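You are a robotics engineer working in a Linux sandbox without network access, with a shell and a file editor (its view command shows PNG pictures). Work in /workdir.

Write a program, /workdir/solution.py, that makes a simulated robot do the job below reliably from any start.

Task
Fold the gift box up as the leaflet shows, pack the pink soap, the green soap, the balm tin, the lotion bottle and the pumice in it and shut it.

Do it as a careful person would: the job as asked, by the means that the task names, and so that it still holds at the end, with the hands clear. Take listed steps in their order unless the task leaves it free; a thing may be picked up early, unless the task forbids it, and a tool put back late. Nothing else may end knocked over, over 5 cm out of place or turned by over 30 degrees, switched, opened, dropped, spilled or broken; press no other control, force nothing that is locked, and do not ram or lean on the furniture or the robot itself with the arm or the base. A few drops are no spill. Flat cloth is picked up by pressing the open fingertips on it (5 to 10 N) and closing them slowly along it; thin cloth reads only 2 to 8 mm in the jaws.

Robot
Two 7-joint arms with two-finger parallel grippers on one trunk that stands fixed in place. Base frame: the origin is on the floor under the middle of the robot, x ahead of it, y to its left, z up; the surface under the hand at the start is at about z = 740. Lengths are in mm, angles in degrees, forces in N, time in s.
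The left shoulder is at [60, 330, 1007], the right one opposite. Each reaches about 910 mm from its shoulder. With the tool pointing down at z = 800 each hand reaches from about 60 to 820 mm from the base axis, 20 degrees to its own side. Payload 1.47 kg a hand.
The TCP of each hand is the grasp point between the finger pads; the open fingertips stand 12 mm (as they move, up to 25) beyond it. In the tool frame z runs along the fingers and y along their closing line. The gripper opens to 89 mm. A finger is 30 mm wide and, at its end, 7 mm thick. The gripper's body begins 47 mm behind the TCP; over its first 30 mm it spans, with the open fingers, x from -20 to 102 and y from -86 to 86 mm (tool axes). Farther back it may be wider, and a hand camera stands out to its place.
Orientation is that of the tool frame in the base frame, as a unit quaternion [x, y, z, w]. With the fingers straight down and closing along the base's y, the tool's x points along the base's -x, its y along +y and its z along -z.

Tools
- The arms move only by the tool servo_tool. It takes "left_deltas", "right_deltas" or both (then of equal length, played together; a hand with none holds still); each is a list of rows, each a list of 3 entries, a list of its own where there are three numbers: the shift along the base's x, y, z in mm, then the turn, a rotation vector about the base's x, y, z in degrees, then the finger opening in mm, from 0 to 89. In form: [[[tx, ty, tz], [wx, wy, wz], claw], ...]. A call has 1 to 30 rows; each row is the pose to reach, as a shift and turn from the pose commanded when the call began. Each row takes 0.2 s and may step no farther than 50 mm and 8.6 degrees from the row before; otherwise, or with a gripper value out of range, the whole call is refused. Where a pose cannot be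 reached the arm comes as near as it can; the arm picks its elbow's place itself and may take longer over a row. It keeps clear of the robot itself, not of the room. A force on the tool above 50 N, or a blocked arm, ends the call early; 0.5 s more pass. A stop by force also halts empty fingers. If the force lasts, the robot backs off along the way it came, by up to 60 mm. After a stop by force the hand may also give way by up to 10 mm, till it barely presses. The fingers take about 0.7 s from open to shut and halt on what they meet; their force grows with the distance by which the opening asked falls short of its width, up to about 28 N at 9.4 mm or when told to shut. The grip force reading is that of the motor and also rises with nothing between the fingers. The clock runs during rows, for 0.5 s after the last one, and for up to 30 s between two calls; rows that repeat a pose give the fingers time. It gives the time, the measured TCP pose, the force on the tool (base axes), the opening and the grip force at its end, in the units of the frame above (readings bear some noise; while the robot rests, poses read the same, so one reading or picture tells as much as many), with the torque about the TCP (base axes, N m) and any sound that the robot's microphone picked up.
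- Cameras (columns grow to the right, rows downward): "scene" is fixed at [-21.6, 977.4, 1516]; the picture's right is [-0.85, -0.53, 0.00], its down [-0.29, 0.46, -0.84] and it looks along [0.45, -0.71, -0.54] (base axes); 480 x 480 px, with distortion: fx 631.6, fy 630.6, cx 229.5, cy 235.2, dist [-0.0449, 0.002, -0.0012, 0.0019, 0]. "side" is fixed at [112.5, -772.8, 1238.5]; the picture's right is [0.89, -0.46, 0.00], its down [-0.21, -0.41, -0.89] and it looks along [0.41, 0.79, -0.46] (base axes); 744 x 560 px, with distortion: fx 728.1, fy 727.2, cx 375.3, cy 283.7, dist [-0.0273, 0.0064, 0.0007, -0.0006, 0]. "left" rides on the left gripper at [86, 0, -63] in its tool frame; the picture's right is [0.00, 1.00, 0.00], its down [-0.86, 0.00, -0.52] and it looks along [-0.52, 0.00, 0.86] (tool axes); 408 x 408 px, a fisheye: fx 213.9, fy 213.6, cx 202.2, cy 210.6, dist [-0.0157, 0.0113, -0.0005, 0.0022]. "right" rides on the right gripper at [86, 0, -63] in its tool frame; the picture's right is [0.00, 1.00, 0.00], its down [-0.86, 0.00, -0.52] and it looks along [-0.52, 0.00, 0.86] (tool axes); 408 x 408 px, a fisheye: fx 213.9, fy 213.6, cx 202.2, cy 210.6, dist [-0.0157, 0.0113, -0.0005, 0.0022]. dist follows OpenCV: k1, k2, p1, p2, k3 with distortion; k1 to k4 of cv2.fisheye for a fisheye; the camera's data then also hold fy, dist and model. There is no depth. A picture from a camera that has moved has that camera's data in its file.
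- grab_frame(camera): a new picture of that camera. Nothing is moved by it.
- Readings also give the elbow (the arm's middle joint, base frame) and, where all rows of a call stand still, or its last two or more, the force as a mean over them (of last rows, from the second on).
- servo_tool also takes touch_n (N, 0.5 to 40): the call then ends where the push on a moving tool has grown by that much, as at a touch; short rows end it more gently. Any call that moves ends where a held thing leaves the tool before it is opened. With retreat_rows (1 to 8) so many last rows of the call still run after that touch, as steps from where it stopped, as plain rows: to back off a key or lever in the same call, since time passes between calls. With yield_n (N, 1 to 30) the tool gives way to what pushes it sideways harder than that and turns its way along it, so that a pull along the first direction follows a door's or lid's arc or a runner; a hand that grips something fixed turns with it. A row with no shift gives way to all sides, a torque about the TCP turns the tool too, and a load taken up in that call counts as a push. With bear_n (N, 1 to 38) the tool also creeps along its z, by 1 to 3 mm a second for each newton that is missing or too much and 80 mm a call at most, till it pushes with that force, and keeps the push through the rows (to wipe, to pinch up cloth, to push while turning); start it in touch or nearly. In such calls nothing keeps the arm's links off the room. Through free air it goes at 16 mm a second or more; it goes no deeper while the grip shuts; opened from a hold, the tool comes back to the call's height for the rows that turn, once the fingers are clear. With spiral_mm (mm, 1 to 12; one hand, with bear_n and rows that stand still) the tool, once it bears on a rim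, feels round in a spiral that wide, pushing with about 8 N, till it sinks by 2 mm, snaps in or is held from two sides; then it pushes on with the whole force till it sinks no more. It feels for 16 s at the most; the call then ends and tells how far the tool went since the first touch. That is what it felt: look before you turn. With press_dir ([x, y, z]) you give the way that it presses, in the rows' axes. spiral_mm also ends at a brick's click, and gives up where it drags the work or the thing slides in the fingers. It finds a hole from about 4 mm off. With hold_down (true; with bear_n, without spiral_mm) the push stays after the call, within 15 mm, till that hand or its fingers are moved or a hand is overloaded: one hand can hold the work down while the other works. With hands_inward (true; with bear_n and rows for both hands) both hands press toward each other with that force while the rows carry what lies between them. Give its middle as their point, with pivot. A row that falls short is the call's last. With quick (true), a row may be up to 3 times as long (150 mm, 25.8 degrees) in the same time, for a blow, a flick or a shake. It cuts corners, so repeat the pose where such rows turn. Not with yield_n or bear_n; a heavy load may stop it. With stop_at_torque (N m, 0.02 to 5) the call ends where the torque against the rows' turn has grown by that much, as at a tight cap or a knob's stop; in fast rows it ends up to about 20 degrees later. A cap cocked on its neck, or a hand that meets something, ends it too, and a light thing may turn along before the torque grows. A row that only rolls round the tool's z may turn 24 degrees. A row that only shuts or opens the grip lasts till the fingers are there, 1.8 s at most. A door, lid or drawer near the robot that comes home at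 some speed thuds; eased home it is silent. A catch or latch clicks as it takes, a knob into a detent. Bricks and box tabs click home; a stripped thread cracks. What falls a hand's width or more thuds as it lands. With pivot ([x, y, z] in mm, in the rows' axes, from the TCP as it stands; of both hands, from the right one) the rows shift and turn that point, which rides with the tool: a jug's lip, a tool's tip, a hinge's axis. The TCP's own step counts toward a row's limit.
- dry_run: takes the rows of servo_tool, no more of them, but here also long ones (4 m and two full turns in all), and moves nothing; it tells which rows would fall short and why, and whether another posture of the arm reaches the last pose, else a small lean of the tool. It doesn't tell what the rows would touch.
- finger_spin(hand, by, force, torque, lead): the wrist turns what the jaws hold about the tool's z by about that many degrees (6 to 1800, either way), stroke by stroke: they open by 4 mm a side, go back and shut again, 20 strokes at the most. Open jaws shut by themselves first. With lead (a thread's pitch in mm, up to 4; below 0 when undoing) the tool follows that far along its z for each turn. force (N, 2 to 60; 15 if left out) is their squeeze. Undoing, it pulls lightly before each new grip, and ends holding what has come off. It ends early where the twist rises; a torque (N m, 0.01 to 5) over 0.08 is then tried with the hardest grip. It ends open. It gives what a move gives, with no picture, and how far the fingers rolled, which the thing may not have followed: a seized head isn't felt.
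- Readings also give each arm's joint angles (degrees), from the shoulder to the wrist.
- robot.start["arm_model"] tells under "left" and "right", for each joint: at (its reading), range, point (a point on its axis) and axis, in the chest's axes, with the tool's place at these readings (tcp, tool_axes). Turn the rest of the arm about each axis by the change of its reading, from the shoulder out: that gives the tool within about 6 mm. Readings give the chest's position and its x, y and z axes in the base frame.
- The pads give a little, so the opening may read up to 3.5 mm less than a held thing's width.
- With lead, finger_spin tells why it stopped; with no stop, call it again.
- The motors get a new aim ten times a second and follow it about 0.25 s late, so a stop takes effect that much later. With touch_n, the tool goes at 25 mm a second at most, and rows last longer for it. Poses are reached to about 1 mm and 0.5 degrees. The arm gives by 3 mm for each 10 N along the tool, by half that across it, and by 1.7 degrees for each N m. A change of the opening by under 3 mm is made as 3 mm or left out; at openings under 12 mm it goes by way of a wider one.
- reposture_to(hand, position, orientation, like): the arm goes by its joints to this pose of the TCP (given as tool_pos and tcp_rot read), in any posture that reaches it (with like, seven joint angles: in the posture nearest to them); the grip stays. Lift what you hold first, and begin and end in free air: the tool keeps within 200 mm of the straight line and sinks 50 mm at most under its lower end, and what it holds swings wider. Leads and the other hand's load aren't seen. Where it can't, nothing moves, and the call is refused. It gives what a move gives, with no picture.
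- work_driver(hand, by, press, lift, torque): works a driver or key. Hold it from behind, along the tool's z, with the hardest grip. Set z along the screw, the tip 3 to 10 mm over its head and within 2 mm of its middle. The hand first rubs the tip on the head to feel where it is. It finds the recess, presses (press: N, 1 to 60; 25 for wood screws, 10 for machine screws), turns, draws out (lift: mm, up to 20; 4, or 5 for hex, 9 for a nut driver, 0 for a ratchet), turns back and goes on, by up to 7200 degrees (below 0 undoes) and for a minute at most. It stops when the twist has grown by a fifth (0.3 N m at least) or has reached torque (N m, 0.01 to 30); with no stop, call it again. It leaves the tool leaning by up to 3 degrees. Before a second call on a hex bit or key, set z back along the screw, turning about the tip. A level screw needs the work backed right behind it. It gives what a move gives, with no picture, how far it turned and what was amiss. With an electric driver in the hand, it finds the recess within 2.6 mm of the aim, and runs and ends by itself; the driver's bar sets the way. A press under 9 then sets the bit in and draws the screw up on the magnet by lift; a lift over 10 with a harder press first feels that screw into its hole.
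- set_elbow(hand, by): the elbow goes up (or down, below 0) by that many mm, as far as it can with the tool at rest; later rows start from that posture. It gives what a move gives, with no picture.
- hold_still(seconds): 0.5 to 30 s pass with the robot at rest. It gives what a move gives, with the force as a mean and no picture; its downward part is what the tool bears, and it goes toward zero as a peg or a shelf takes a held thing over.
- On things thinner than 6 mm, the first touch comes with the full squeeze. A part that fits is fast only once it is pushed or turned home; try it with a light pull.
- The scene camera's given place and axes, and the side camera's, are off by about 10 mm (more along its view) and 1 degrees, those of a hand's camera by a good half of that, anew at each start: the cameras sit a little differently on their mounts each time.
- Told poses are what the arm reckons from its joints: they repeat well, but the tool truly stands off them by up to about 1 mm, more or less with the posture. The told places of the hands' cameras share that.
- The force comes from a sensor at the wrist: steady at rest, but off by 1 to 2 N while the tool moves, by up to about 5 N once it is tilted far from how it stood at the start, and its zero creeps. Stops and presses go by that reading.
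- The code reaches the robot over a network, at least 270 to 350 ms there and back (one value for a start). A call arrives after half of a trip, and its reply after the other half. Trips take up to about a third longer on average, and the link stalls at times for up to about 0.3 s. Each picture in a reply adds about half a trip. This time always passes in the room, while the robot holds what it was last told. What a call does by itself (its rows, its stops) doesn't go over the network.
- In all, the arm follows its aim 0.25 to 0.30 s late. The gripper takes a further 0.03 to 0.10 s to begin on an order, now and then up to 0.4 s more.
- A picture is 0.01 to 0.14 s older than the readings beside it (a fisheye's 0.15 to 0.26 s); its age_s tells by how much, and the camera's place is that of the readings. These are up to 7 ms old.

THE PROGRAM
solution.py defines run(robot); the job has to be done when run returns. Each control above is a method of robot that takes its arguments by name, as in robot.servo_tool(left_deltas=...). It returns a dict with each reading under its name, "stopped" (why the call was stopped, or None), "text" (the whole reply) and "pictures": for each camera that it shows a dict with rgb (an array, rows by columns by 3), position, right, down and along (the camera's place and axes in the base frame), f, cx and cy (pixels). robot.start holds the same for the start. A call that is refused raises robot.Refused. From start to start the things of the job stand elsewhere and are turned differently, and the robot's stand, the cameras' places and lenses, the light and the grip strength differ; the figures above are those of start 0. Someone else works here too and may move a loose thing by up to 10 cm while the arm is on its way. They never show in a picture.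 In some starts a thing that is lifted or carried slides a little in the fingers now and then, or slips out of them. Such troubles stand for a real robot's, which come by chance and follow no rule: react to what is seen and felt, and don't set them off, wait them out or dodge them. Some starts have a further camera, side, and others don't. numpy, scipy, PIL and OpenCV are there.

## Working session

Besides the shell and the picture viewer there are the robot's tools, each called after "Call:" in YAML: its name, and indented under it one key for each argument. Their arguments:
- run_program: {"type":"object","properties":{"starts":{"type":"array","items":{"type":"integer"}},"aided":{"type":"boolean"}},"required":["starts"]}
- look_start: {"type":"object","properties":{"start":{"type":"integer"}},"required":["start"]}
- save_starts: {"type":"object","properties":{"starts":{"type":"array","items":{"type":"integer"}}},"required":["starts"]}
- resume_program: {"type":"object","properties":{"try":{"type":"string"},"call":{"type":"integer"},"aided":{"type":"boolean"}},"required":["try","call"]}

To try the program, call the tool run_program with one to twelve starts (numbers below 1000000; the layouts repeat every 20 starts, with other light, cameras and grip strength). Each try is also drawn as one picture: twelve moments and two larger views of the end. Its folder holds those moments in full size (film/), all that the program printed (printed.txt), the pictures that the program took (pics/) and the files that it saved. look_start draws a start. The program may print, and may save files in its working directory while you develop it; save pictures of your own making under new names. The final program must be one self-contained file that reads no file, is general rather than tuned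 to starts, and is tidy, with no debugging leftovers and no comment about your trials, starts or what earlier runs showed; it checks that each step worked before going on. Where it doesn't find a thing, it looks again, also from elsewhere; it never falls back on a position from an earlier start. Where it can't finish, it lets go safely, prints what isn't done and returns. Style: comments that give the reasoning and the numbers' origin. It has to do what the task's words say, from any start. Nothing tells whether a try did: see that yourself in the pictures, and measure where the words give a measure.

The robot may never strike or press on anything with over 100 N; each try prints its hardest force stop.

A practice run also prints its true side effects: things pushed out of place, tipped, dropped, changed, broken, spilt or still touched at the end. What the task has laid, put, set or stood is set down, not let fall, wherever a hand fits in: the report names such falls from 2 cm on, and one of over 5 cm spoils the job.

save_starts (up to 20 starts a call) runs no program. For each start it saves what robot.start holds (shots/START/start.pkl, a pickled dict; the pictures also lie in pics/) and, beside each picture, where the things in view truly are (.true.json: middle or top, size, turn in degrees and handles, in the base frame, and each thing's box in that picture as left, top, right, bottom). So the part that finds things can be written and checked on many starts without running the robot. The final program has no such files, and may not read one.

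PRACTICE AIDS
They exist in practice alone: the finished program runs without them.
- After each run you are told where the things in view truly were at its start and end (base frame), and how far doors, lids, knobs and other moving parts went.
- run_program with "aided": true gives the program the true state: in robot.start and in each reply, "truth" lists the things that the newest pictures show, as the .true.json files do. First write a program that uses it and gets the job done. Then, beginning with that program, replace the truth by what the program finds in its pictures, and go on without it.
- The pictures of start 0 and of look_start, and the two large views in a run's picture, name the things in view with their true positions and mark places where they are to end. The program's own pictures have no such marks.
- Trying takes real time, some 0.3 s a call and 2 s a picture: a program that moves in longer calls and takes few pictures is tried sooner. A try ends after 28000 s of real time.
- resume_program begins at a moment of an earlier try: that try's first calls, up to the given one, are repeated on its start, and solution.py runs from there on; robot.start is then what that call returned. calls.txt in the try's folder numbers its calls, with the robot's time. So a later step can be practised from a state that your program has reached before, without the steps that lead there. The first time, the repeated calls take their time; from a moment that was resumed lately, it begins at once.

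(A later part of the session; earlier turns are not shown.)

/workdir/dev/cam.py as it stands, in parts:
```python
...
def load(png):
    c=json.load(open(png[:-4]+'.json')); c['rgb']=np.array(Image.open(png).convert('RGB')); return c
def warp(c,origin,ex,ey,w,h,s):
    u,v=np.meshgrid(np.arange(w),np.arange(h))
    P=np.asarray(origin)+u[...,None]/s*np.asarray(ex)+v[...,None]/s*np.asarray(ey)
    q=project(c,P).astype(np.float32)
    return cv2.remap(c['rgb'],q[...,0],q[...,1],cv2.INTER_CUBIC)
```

Call:
run_program:
  starts: [0]

```text
start 0: the program ran to its end; ended at 28 s after 24 calls; force stops 0; side effects: none; picture: runs/003_start0/film.png
truly, at the start (base frame, mm): gift box middle [453.0, 130.0, 741.0], turned -54.0 degrees; pink soap middle [478.0, -309.0, 759.0], turned -30.0 degrees; gift box inside top [454.0, 131.0, 743.0], turned -54.0 degrees; green soap middle [622.0, -300.0, 759.0], turned -30.0 degrees; balm tin middle [579.0, -373.0, 758.0], turned -30.0 degrees; lotion bottle middle [522.0, -242.0, 759.0], turned -30.0 degrees; pumice middle [566.0, -176.0, 759.0], turned -30.0 degrees; gift box right side middle [525.0, 33.0, 741.0], turned to 0.0 degrees (shut 90.0, open 0.0); gift box front wall middle [374.0, 72.0, 741.0], turned to -0.0 degrees (shut 90.0, open 0.0); gift box right front ear middle [444.0, -26.0, 741.0], turned to -0.0 degrees (shut 90.0, open 0.0); gift box wall top middle [352.0, 55.0, 741.0], turned to -0.0 degrees (shut 90.0, open 0.0); gift box inner wall middle [330.0, 39.0, 741.0], turned to -0.0 degrees (shut 90.0, open 0.0); gift box back wall middle [532.0, 188.0, 741.0], turned to -0.0 degrees (shut 90.0, open 0.0); gift box right back ear middle [603.0, 91.0, 741.0], turned to 0.0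 degrees (shut 90.0, open 0.0); gift box left side middle [381.0, 227.0, 741.0], turned to 0.0 degrees (shut 90.0, open 0.0); gift box left front ear middle [301.0, 168.0, 741.0], turned to -0.0 degrees (shut 90.0, open 0.0)
truly, at the end (base frame, mm): gift box middle [453.0, 130.0, 741.0], turned -54.0 degrees; pink soap middle [478.0, -309.0, 759.0], turned -30.0 degrees; gift box inside top [454.0, 131.0, 743.0], turned -54.0 degrees; green soap middle [622.0, -300.0, 759.0], turned -30.0 degrees; balm tin middle [579.0, -373.0, 758.0], turned -30.0 degrees; lotion bottle middle [522.0, -242.0, 759.0], turned -30.0 degrees; pumice middle [566.0, -176.0, 759.0], turned -30.0 degrees; gift box back wall middle [532.0, 188.0, 741.0], turned to -0.0 degrees (shut 90.0, open 0.0); gift box lid middle [607.0, 244.0, 741.0], turned to 0.0 degrees (shut 90.0, open 0.0); gift box right lid wing middle [675.0, 157.0, 741.0], turned to 0.0 degrees (shut 90.0, open 0.0); gift box right back ear middle [603.0, 91.0, 741.0], turned to 0.0 degrees (shut 90.0, open 0.0); gift box lid flap middle [678.0, 296.0, 741.0], turned to 0.0 degrees (shut 90.0, open 0.0); gift box left lid wing middle [544.0, 334.0, 741.0], turned to 0.0 degrees (shut 90.0, open 0.0); gift box left back ear middle [460.0, 285.0, 741.0], turned to 0.0 degrees (shut 90.0, open 0.0); gift box right side middle [525.0, 33.0, 741.0], turned to 0.0 degrees (shut 90.0, open 0.0); gift box left side middle [381.0, 227.0, 741.0], turned to 0.0 degrees (shut 90.0, open 0.0)
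truly, parts that move: gift box right side turns from 90 (shut) to 0 (open) degrees: 0 at the start, 0 to 0 on the way, 0 at the end; gift box front wall turns from 90 (shut) to 0 (open) degrees: -0 at the start, -0 to -0 on the way, -0 at the end; gift box right front ear turns from 90 (shut) to 0 (open) degrees: -0 at the start, -0 to -0 on the way, -0 at the end; gift box wall top turns from 90 (shut) to 0 (open) degrees: -0 at the start, -0 to -0 on the way, -0 at the end; gift box inner wall turns from 90 (shut) to 0 (open) degrees: -0 at the start, -0 to -0 on the way, -0 at the end; gift box back wall turns from 90 (shut) to 0 (open) degrees: -0 at the start, -0 to -0 on the way, -0 at the end; gift box right back ear turns from 90 (shut) to 0 (open) degrees: 0 at the start, 0 to 0 on the way, 0 at the end; gift box left side turns from 90 (shut) to 0 (open) degrees: 0 at the start, 0 to 0 on the way, 0 at the end
look left t 4.8 p [ 903.2  200.7 1011.2] err [-0.   0.7 -0.8] 0.3 F [-0.5, 0.7, 1.6] w 88.8 0.2 None
look left t 6.6 p [ 903.4  120.1 1012.1] err [0.2 0.1 0.1] 0.1 F [-0.6, 0.4, 1.8] w 88.8 0.0 None
look left t 8.3 p [ 902.1   69.8 1011.9] err [0. 0. 0.] 0.0 F [-0.5, 0.7, 1.6] w 88.8 0.0 None
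look left t 9.8 p [ 900.8   66.8 1012. ] err [0. 0. 0.] 0.0 F [-0.4, 0.6, 1.5] w 88.8 0.1 None
time: 9.8
left_tool_pos: [900.8, 66.8, 1012.0]
left_tcp_rot: [-0.001, 0.887, -0.001, 0.462]
left_contact_force: [-0.4, 0.6, 1.5]
left_torque: [-0.08, 0.14, -0.07]
left_width: 88.8
left_gripper_force: 0.1
left_joint angles: [21.9, 74.3, -11.3, 18.1, -14.6, 37.0, -148.2]
left_elbow: [338.9, 229.0, 1035.9]
left hand out of reach, approached as far as the arm can: row 1 (row 1: the arm is stretched; short by 31.0 mm and 0.0 degrees)
right_tool_pos: [349.9, -419.9, 1040.2]
right_tcp_rot: [0.0, 1.0, 0.0, -0.001]
right_contact_force: [0.4, -0.5, 0.0]
right_torque: [0.08, 0.06, 0.0]
right_width: 88.8
right_gripper_force: 0.1
right_joint angles: [-64.4, -43.8, 33.4, 134.7, 22.5, 84.6, 138.7]
right_elbow: [11.9, -163.0, 1249.1]
left joints allow a turn about the tool's z of: [30.0, -330.0]
chest position: [-0.0, 0.2, 1006.9]
chest axes: [[1.0, 0.0, 0.0], [0.0, 1.0, 0.0], [0.0, 0.0, 1.0]]
look left t 12.0 p [860.   40.3 892.4] err [0.7 0.3 0.1] 0.3 F [-0.5, 0.8, 1.4] w 88.8 0.0 None
look left t 13.8 p [859.5 120.2 891.5] err [ 0.2  0.2 -0.8] 0.2 F [-0.3, 0.8, 1.2] w 88.8 0.1 None
look left t 15.6 p [859.5 200.6 892.4] err [0.2 0.6 0.1] 0.2 F [0.0, 0.1, 1.1] w 88.8 0.1 None
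look left t 20.5 p [504.6 129.7 866.9] err [ 0.3 -0.3  0.3] 0.2 F [-0.5, -0.4, 0.3] w 88.8 0.1 None
look left t 22.4 p [451.3  89.8 805.8] err [-0.  -0.2 -0.8] 0.2 F [-0.4, -0.2, -0.3] w 88.8 0.1 None
look left t 25.0 p [651.9 240.7 846.1] err [ 0.6  0.7 -0.5] 0.1 F [-0.4, -0.4, -0.4] w 88.8 0.0 None
look left t 27.3 p [580.9 190.2 946.3] err [-0.4  0.2 -0.3] 0.2 F [-0.2, -0.2, -0.2] w 88.8 0.0 None
```

```bash
cd /workdir/dev; python3 - <<'E'
from cam import *
import glob
fs=sorted(glob.glob('/workdir/runs/003_start0/pics/*_left.png'))[1:]
print(fs)
o=np.array([805,263,740.]); ex=np.array([20,-435,0.]); ex/=np.linalg.norm(ex); up=np.array([0.47*0.999,0.02,0.88])
W=Image.new('RGB',(2000,1200))
for k,(f,u0,v0) in enumerate([(fs[1],60,290),(fs[3],230,290),(fs[6],-10,150),(fs[5],120,150)]):
    c=load(f)
    W.paste(Image.fromarray(warp(c,o+ex*u0+up*v0,ex,-up,1000,600,4.5)),(1000*(k%2),600*(k//2)))
W.save('/workdir/m.png')
# blank top view; box frame: X to the right side, Y to the lid
y=np.radians(-54); X=np.array([np.cos(y),np.sin(y),0]); Y=np.array([-np.sin(y),np.cos(y),0]); C=np.array([453,130,743.])
W=Image.new('RGB',(3*660,1100))
for k,f in enumerate([fs[7],fs[9],fs[10]]):
    im=warp(load(f),C-165*X+330*Y,X,-Y,660,1100,2.0)
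    W.paste(Image.fromarray(im),(660*k,0))
W.save('/workdir/m2.png')
E
```

```text
['/workdir/runs/003_start0/pics/003_left.png', '/workdir/runs/003_start0/pics/006_left.png', '/workdir/runs/003_start0/pics/008_left.png', '/workdir/runs/003_start0/pics/010_left.png', '/workdir/runs/003_start0/pics/013_left.png', '/workdir/runs/003_start0/pics/015_left.png', '/workdir/runs/003_start0/pics/018_left.png', '/workdir/runs/003_start0/pics/021_left.png', '/workdir/runs/003_start0/pics/024_left.png', '/workdir/runs/003_start0/pics/026_left.png', '/workdir/runs/003_start0/pics/029_left.png']
```

View /workdir/m.png

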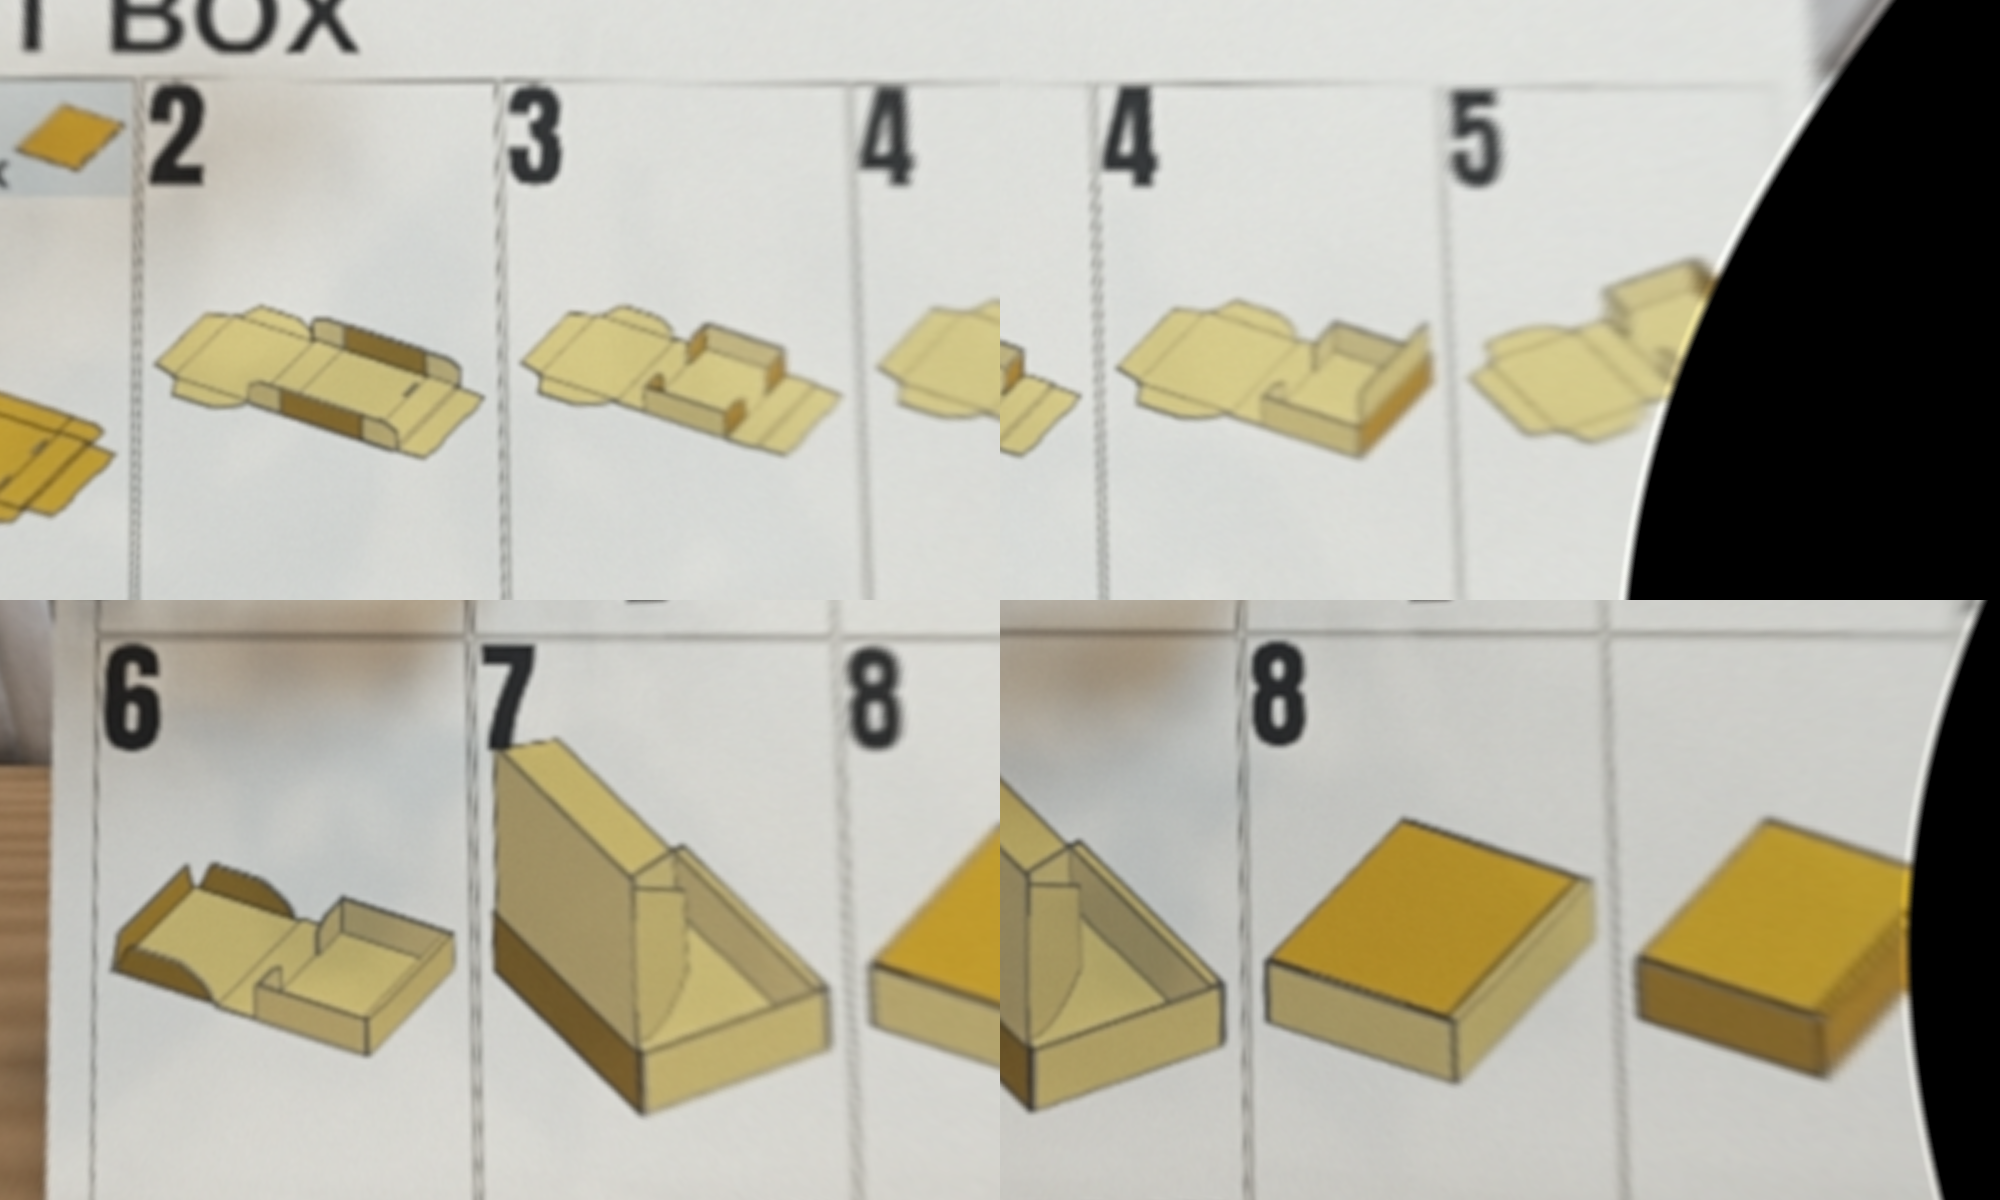

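View /workdir/m2.png

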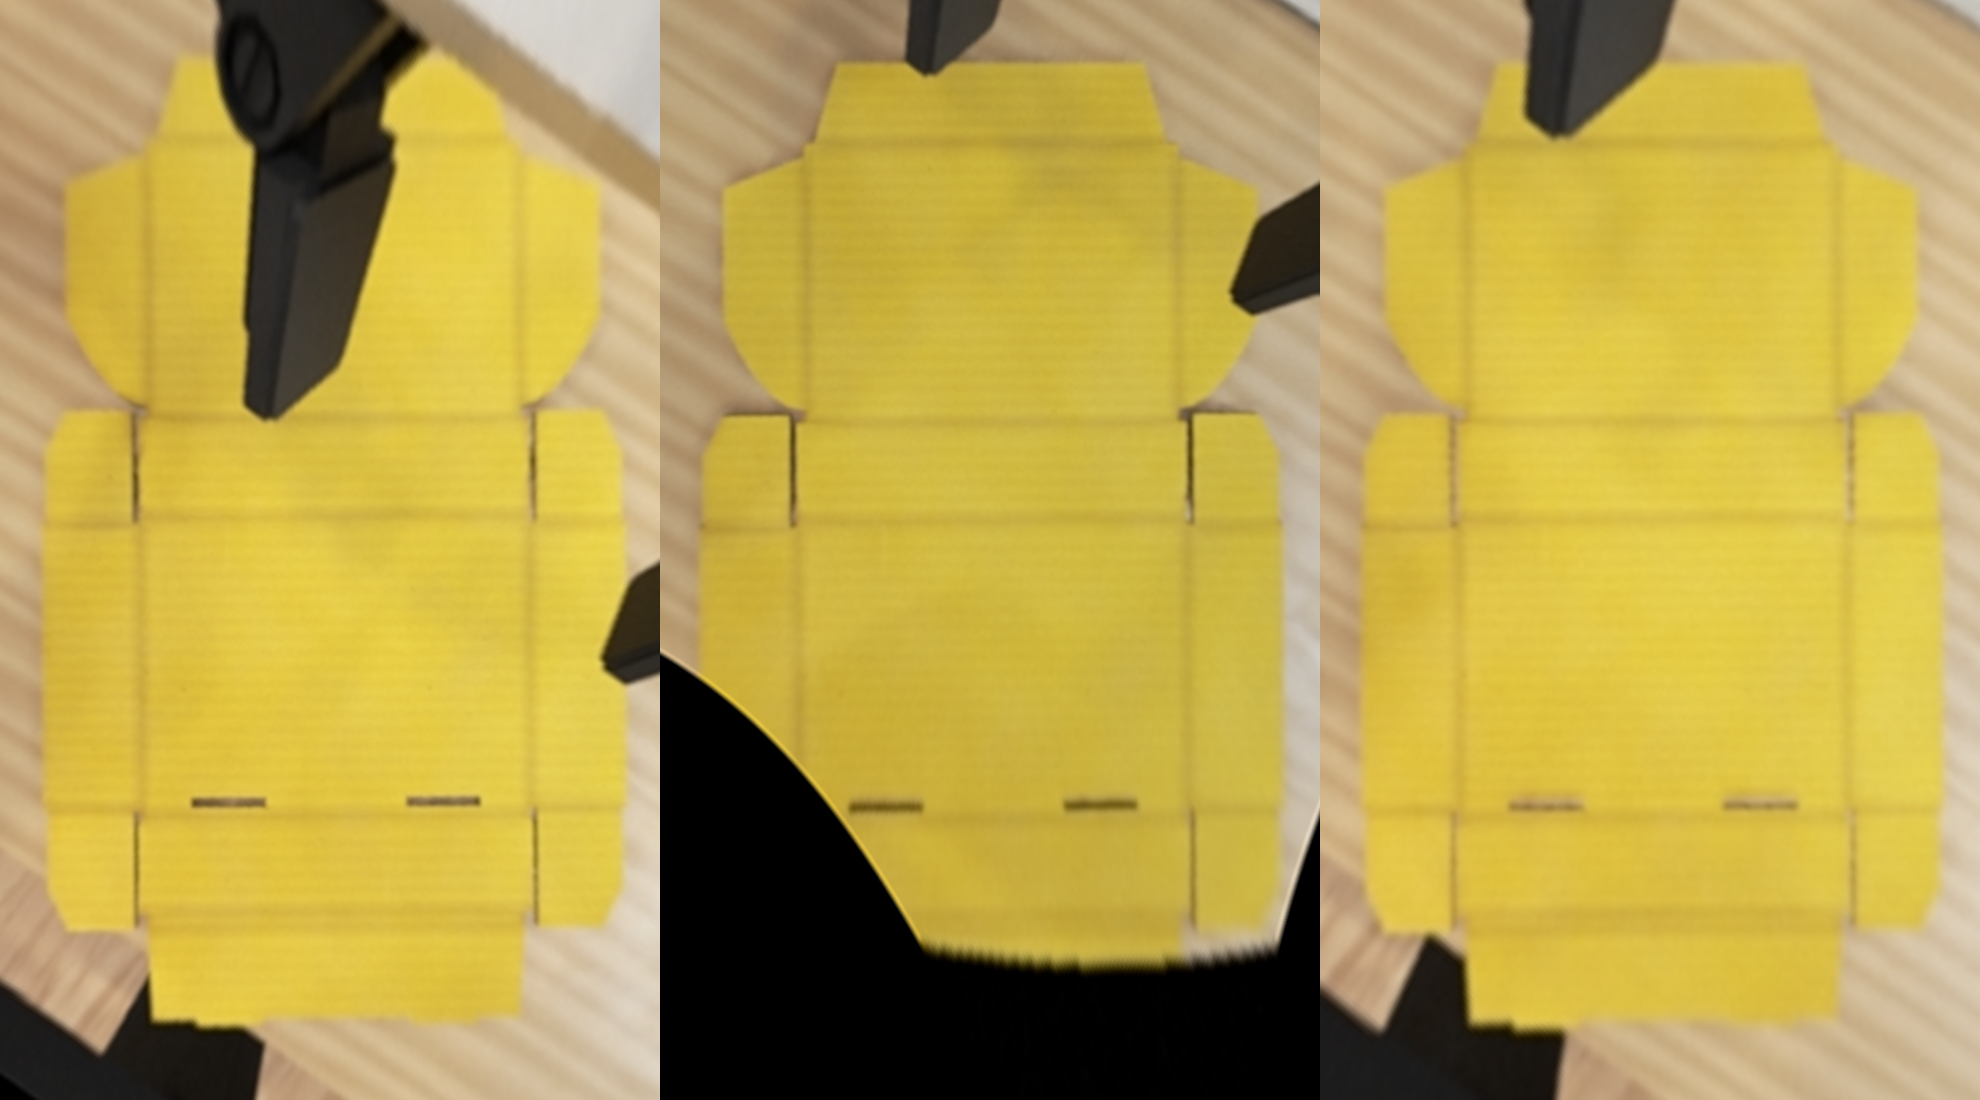

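```bash
cd /workdir/dev; cat > base1.py <<'E'
import numpy as np, math, json
from scipy.spatial.transform import Rotation as Rot
np.set_printoptions(precision=1,suppress=True,linewidth=200)
def rot(v): return Rot.from_rotvec(np.asarray(v,float),degrees=True).as_matrix()
def rvec(R): return Rot.from_matrix(R).as_rotvec(degrees=True)
def U(a): return np.array([math.cos(math.radians(a)),math.sin(math.radians(a)),0.])
Z=np.array([0,0,1.])
FLIP=np.diag([1.,-1.,-1.])
def ori(az,lean=0,toward=0):
    """camera side at azimuth az; the body leans by lean toward azimuth toward"""
    return rot(np.cross(Z,U(toward))*lean)@rot(Z*az)@FLIP
def split(R):
    b=-R[:,2]; ax=np.cross(Z,b); n=np.linalg.norm(ax)
    w=ax/n*math.degrees(math.atan2(n,b[2])) if n>1e-9 else np.zeros(3)
    x=(rot(-w)@R)[:,0]
    return math.degrees(math.atan2(x[1],x[0])),w
def wrap(a): return (a+180)%360-180
SH={'left':np.array([60,330.]),'right':np.array([60,-330.])}
def tipz(w): return float(np.interp(w,[0,20,40,60,89],[25,24.8,23.3,20,12]))
class Rig:
    def __init__(s,robot):
        s.r=robot; s.last=robot.start; s.cmd={}; s.claw={}; s.T={}; s.n=0
        for h in('left','right'):
            s.sync(h); s.claw[h]=min(89,max(0,robot.start[h+'_width']))
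            if s.claw[h]<2: s.claw[h]=0
        s.note(robot.start)
    def note(s,r):
        for t in r.get('truth') or []: s.T[t['name'].replace('gift box ','')]=t
    def sync(s,h): s.cmd[h]=s.pose(h)
    def pose(s,h):
        return np.array(s.last[h+'_tool_pos'],float),Rot.from_quat(s.last[h+'_tcp_rot']).as_matrix()
    def F(s,h): return np.array(s.last[h+'_contact_force'])
    def dense(s,h,way,step,ang):
        out=[]; p0,R0=s.cmd[h]; c0=s.claw[h]
        for p,R,c in way:
            p=p0 if p is None else np.asarray(p,float); R=R0 if R is None else R; c=c0 if c is None else c
            a0,w0=split(R0); a1,w1=split(R); da=wrap(a1-a0)
            if abs(da)>40:
                arm=lambda q: math.degrees(math.atan2(q[1]-SH[h][1],q[0]-SH[h][0]))
                j=s.last[h+'_joint angles'][6] if not out else wrap(a0-arm(p0))
                j1=j+da-(arm(p)-arm(p0))
                if abs(j1)>180: da-=360*np.sign(j1)
            n=max(1,math.ceil(np.linalg.norm(p-p0)/step),math.ceil((math.hypot(da,np.linalg.norm(w1-w0)*1.1))/ang))
            for i in range(1,n+1):
                f=i/n; out.append((p0+(p-p0)*f,rot(w0+(w1-w0)*f)@ori(a0+da*f),c))
            p0,R0,c0=p,R,c
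        return out
    def play(s,ways,step=40,ang=8,**kw):
        D={h:s.dense(h,w,step,ang) for h,w in ways.items()}
        n=max(len(d) for d in D.values())
        for d in D.values(): d+= [d[-1]]*(n-len(d))
        i=0
        while i<n:
            m=min(30,n-i)
            for h,d in D.items():
                for k in range(m):
                    if np.linalg.norm(rvec(d[i+k][1]@s.cmd[h][1].T))>160: m=k; break
            a={h+'_deltas':[[(p-s.cmd[h][0]).tolist(),rvec(R@s.cmd[h][1].T).tolist(),float(c)] for p,R,c in d[i:i+m]] for h,d in D.items()}
            s.last=s.r.servo_tool(**a,**kw); s.note(s.last); i+=m; s.n+=1
            bad=bool(s.last['stopped']) or 'out of reach' in s.last['text']
            for h,d in D.items():
                s.cmd[h]=d[i-1][:2]; s.claw[h]=d[i-1][2]
                if bad or 'bear_n' in kw or np.linalg.norm(s.pose(h)[0]-s.cmd[h][0])>8:
                    if not bad and 'bear_n' not in kw: print('!! off',h,s.pose(h)[0]-s.cmd[h][0]); print(s.extra())
                    s.sync(h)
            if bad:
                if 'touch_n' not in kw or not s.last['stopped']: print('!!',s.last['stopped'],s.extra())
                break
        return s.last
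    def extra(s):
        return [l for l in s.last['text'].split('\n') if not l.startswith(('left_','right_','chest','time')) and 'joints allow' not in l]
    def go(s,h,p=None,R=None,claw=None,**kw): return s.play({h:[(p,R,claw)]},**kw)
    def by(s,h,d,**kw): return s.go(h,s.cmd[h][0]+d,**kw)
    def say(s,tag,h):
        L=s.last; p,R=s.pose(h)
        print(f"[{s.n}]",tag,h,'t',L['time'],'p',p,'err',p-s.cmd[h][0],'F',L[h+'_contact_force'],'w',L[h+'_width'],L[h+'_gripper_force'],L['stopped'],s.extra())
    def look(s,c):
        r=s.r.grab_frame(camera=c); s.note(r); s.n+=1; return r['pictures'][c]
    def box(s):
        t=s.T['gift box']; return np.array([t['centre'][0],t['centre'][1],740.]),t['yaw']
    def angles(s,tag=''):
        print('   ',tag,{k:t['now'] for k,t in s.T.items() if 'now' in t and abs(t['now'])>0.5},s.T['gift box']['centre'],s.T['gift box']['yaw'],s.T['gift box']['tilt'])
E
cat > e2.py <<'E'
def run(robot):
    g=Rig(robot)
    C,yaw=g.box(); X=U(yaw); Y=U(yaw+90)
    B=lambda x,y,z:C+x*X+y*Y+z*Z
    # tip lengths
    R=ori(yaw+90)
    g.go('left',[400,380,950],ori(yaw+90,25,yaw+180),0)
    g.go('right',B(215,0,100),R,89)
    for w in (89,60,40,20,0):
        g.go('right',B(215,0,36),R,w); F0=g.F('right')
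        g.go('right',B(215,0,5),touch_n=3,step=2); g.say(f'table w={w}','right'); print(g.F('right')-F0)
        g.by('right',Z*10); g.say('up','right')
    RL=ori(yaw+90,25,yaw+180)
    g.go('left',B(-40,0,40)-RL[:,2]*25,RL)
    g.go('left',B(-40,0,0)-RL[:,2]*25,touch_n=3,step=2); g.say('touch base','left')
    g.play({'left':[(None,None,None)]*5},bear_n=15,hold_down=True); g.say('hold','left')
    g.go('right',B(165,0,36),R,0)
    g.go('right',B(165,0,5),touch_n=3,step=2); g.say('table','right')
    g.look('side'); g.look('right')
    g.by('right',Z*1.3); g.say('up','right')
    for i in range(3):
        g.by('right',-X*3); g.say('in','right'); print((g.pose('right')[0]-C)@X)
    g.by('right',-X*12,touch_n=3,step=1); g.say('edge','right'); print((g.pose('right')[0]-C)@X); g.say('hold','left')
    g.angles()
    p0=g.cmd['right'][0]; L=48
    def arc(t,r=L): return p0+X*(r*math.cos(math.radians(t))-L)+Z*(r*math.sin(math.radians(t)))
    for a,b in ((0,10),(10,25),(25,50)):
        g.play({'right':[(arc(t),None,None) for t in np.linspace(a,b,6)[1:]]}); g.say(f'arc {b}','right'); g.angles()
        g.look('side'); g.angles()
E
cat base1.py e2.py > ../solution.py
```

```text
(no output)
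```

Call:
run_program:
  starts: [0]
  aided: true

```text
start 0: the program ran to its end; ended at 58 s after 36 calls; force stops 0; side effects: gift box is still touched; picture: runs/004_start0/film.png
truly, at the start (base frame, mm): gift box middle [453.0, 130.0, 741.0], turned -54.0 degrees; pink soap middle [478.0, -309.0, 759.0], turned -30.0 degrees; gift box inside top [454.0, 131.0, 743.0], turned -54.0 degrees; green soap middle [622.0, -300.0, 759.0], turned -30.0 degrees; balm tin middle [579.0, -373.0, 758.0], turned -30.0 degrees; lotion bottle middle [522.0, -242.0, 759.0], turned -30.0 degrees; pumice middle [566.0, -176.0, 759.0], turned -30.0 degrees; gift box right side middle [525.0, 33.0, 741.0], turned to 0.0 degrees (shut 90.0, open 0.0); gift box front wall middle [374.0, 72.0, 741.0], turned to -0.0 degrees (shut 90.0, open 0.0); gift box right front ear middle [444.0, -26.0, 741.0], turned to -0.0 degrees (shut 90.0, open 0.0); gift box wall top middle [352.0, 55.0, 741.0], turned to -0.0 degrees (shut 90.0, open 0.0); gift box inner wall middle [330.0, 39.0, 741.0], turned to -0.0 degrees (shut 90.0, open 0.0); gift box back wall middle [532.0, 188.0, 741.0], turned to -0.0 degrees (shut 90.0, open 0.0); gift box right back ear middle [603.0, 91.0, 741.0], turned to 0.0 degrees (shut 90.0, open 0.0); gift box left side middle [381.0, 227.0, 741.0], turned to 0.0 degrees (shut 90.0, open 0.0); gift box left front ear middle [301.0, 168.0, 741.0], turned to -0.0 degrees (shut 90.0, open 0.0)
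truly, at the end (base frame, mm): gift box middle [455.0, 129.0, 741.0], turned -53.0 degrees; pink soap middle [478.0, -309.0, 759.0], turned -30.0 degrees; gift box inside top [456.0, 130.0, 743.0], turned -53.0 degrees; green soap middle [622.0, -300.0, 759.0], turned -30.0 degrees; balm tin middle [579.0, -373.0, 758.0], turned -30.0 degrees; lotion bottle middle [522.0, -242.0, 759.0], turned -30.0 degrees; pumice middle [566.0, -176.0, 759.0], turned -30.0 degrees; gift box left side middle [383.0, 226.0, 741.0], turned to 0.0 degrees (shut 90.0, open 0.0); gift box back wall middle [533.0, 187.0, 741.0], turned to 0.0 degrees (shut 90.0, open 0.0); gift box front wall middle [376.0, 70.0, 741.0], turned to 0.0 degrees (shut 90.0, open 0.0); gift box left back ear middle [461.0, 284.0, 742.0], turned to 0.0 degrees (shut 90.0, open 0.0); gift box left front ear middle [302.0, 166.0, 742.0], turned to 0.0 degrees (shut 90.0, open 0.0); gift box wall top middle [354.0, 54.0, 742.0], turned to -0.0 degrees (shut 90.0, open 0.0); gift box inner wall middle [332.0, 38.0, 742.0], turned to -0.0 degrees (shut 90.0, open 0.0); gift box right side middle [526.0, 32.0, 741.0], turned to 0.0 degrees (shut 90.0, open 0.0); gift box right back ear middle [605.0, 90.0, 742.0], turned to 0.0 degrees (shut 90.0, open 0.0)
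truly, parts that move: gift box right side turns from 90 (shut) to 0 (open) degrees: 0 at the start, 0 to 0 on the way, 0 at the end; gift box front wall turns from 90 (shut) to 0 (open) degrees: -0 at the start, -0 to -0 on the way, 0 at the end; gift box right front ear turns from 90 (shut) to 0 (open) degrees: -0 at the start, -0 to -0 on the way, -0 at the end; gift box wall top turns from 90 (shut) to 0 (open) degrees: -0 at the start, -0 to -0 on the way, -0 at the end; gift box inner wall turns from 90 (shut) to 0 (open) degrees: -0 at the start, -0 to -0 on the way, -0 at the end; gift box back wall turns from 90 (shut) to 0 (open) degrees: -0 at the start, -0 to -0 on the way, 0 at the end; gift box right back ear turns from 90 (shut) to 0 (open) degrees: 0 at the start, 0 to 0 on the way, 0 at the end; gift box left side turns from 90 (shut) to 0 (open) degrees: 0 at the start, 0 to 0 on the way, 0 at the end
pose now lies on the row's line, as far along as the tool got"]
[21] hold left t 39.7 p [425.  170.3 765.7] err [0. 0. 0.] F [-5.1, 2.7, 13.3] w 0.0 19.9 None []
!! None ['right hand out of reach, approached as far as the arm can: row 1 (row 1: joint 7 at its end (1 is at the shoulder); short by 25.0 mm and 8.0 degrees)']
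!! None ['right hand out of reach, approached as far as the arm can: row 4 (row 4: joint 7 at its end (1 is at the shoulder); short by 4.0 mm and 1.0 degrees)']
[23] table right t 42.4 p [ 468.2 -228.5  999. ] err [0. 0. 0.] F [0.8, -0.6, -0.2] w 0.0 22.8 None ['right hand out of reach, approached as far as the arm can: row 4 (row 4: joint 7 at its end (1 is at the shoulder); short by 4.0 mm and 1.0 degrees)']
[26] up right t 44.3 p [ 467.7 -228.4 1000.4] err [-0.5  0.1  0.1] F [0.1, -0.4, 0.1] w 0.0 22.7 None []
[27] in right t 45.4 p [ 466.  -226.  1000.4] err [-0.4  0.1  0.1] F [0.1, -0.4, 0.0] w 0.0 22.7 None []
295.65125827728343
[28] in right t 46.5 p [ 464.2 -223.5  999.6] err [-0.5  0.1 -0.7] F [0.3, -0.7, -0.2] w 0.0 22.6 None []
292.57070233721964
[29] in right t 47.7 p [ 461.6 -221.6  998.9] err [-1.3 -0.4 -1.4] F [0.7, -0.4, 0.2] w 0.0 22.5 None []
289.5053283919468
!! None ['right hand out of reach, approached as far as the arm can: row 11 (row 11: joint 7 at its end (1 is at the shoulder); short by 3.0 mm and 1.0 degrees)']
[30] edge right t 50.7 p [ 456.1 -215.4  998.7] err [0. 0. 0.] F [0.3, -0.6, 0.0] w 0.0 22.0 None ['right hand out of reach, approached as far as the arm can: row 11 (row 11: joint 7 at its end (1 is at the shoulder); short by 3.0 mm and 1.0 degrees)']
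281.2566041392135
[30] hold left t 50.7 p [425.4 169.9 765.6] err [ 0.4 -0.4 -0.1] F [-4.0, 3.4, 14.6] w 0.0 20.2 None ['right hand out of reach, approached as far as the arm can: row 11 (row 11: joint 7 at its end (1 is at the shoulder); short by 3.0 mm and 1.0 degrees)']
     {} [454.0, 129.0, 741.0] -53.0 0
[31] arc 10 right t 52.7 p [ 455.  -214.3 1007.1] err [-0.7  0.5  0.1] F [0.4, -0.9, -0.1] w 0.0 22.9 None []
     {} [454.0, 129.0, 741.0] -53.0 0
     {} [454.0, 129.0, 741.0] -53.0 0
[33] arc 25 right t 55.0 p [ 453.6 -211.  1018.8] err [ 0.1  0.8 -0.2] F [0.6, -0.7, 0.1] w 0.0 22.4 None []
     {} [454.0, 129.0, 741.0] -53.0 0
     {} [454.0, 129.0, 741.0] -53.0 0
[35] arc 50 right t 57.3 p [ 446.  -201.3 1035.2] err [-0.   0.2 -0.3] F [0.5, -0.5, -0.1] w 0.0 22.7 None []
     {} [454.0, 129.0, 741.0] -53.0 0
     {} [454.0, 129.0, 741.0] -53.0 0
```

```bash
cd /workdir/runs; cat $(ls -d */ | tail -1)printed.txt | head -14
```

```text
!! None ['right hand out of reach, approached as far as the arm can: row 6 (row 6: joint 7 at its end (1 is at the shoulder); short by 6.0 mm and 2.0 degrees)']
!! None ['right hand out of reach, approached as far as the arm can: row 1 (row 1: joint 7 at its end (1 is at the shoulder); short by 22.0 mm and 7.0 degrees)']
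!! None ['right hand out of reach, approached as far as the arm can: row 3 (row 3: joint 7 at its end (1 is at the shoulder); short by 3.0 mm and 0.0 degrees)']
[5] table w=89 right t 13.3 p [ 468.1 -241.   978.4] err [0. 0. 0.] F [0.3, -0.3, -0.1] w 88.8 0.1 None ['right hand out of reach, approached as far as the arm can: row 3 (row 3: joint 7 at its end (1 is at the shoulder); short by 3.0 mm and 0.0 degrees)']
[-0.1 -0.3  0.3]
[6] up right t 14.3 p [ 468.  -240.9  988.1] err [-0.1  0.1 -0.3] F [0.1, 0.0, 0.1] w 88.8 0.1 None []
!! None ['right hand out of reach, approached as far as the arm can: row 1 (row 1: joint 7 at its end (1 is at the shoulder); short by 24.0 mm and 8.0 degrees)']
!! None ['right hand out of reach, approached as far as the arm can: row 4 (row 4: joint 2, 7 at its end (1 is at the shoulder); short by 4.0 mm and 0.0 degrees)']
[8] table w=60 right t 17.5 p [ 468.7 -239.3  983.6] err [0. 0. 0.] F [0.6, -0.7, 0.3] w 60.0 0.0 None ['right hand out of reach, approached as far as the arm can: row 4 (row 4: joint 2, 7 at its end (1 is at the shoulder); short by 4.0 mm and 0.0 degrees)']
[ 0.4 -0.6  0.3]
[9] up right t 18.6 p [ 468.7 -239.5  994. ] err [ 0.  -0.2  0.4] F [0.5, -0.7, -0.2] w 60.0 0.1 None []
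!! None ['right hand out of reach, approached as far as the arm can: row 1 (row 1: joint 7 at its end (1 is at the shoulder); short by 23.0 mm and 7.0 degrees)']
!! None ['right hand out of reach, approached as far as the arm can: row 4 (row 4: joint 7 at its end (1 is at the shoulder); short by 4.0 mm and 1.0 degrees)']
[11] table w=40 right t 21.2 p [ 469.2 -236.5  988.2] err [0. 0. 0.] F [0.6, -0.5, 0.1] w 40.0 0.0 None ['right hand out of reach, approached as far as the arm can: row 4 (row 4: joint 7 at its end (1 is at the shoulder); short by 4.0 mm and 1.0 degrees)']
```

```bash
cd /workdir/dev; python3 - <<'E'
from cam import *
import pickle
W=Image.new('RGB',(5*400,4*440))
from PIL import ImageDraw
for i in range(20):
    s=pickle.load(open(f'/workdir/shots/{i}/start.pkl','rb'))
    ims=[]
    o=np.array([1050,650,741.]); ex=np.array([0,-1,0.]); ey=np.array([-1,0,0.])
    a=warp(s['pictures']['left'],o,ex,ey,400,440,1/3.); b=warp(s['pictures']['right'],o,ex,ey,400,440,1/3.)
    k=int((650-(s['left_tool_pos'][1]+s['right_tool_pos'][1])/2)/3); a[:,k:]=b[:,k:]
    im=Image.fromarray(a); d=ImageDraw.Draw(im)
    for x in (200,400,600,800): d.line([(0,(1050-x)/3),(400,(1050-x)/3)],fill=(0,0,255)); d.text((0,(1050-x)/3),str(x),fill=(255,0,0))
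    for y in (-400,-200,0,200,400): d.line([((650-y)/3,0),((650-y)/3,440)],fill=(0,0,255)); d.text(((650-y)/3,330),str(y),fill=(255,0,0))
    d.text((5,5),str(i),fill=(0,255,0))
    W.paste(im.crop((0,0,400,345)),(400*(i%5),345*(i//5)))
W.crop((0,0,2000,1380)).save('/workdir/m.png')
E
```

```text
(no output)
```

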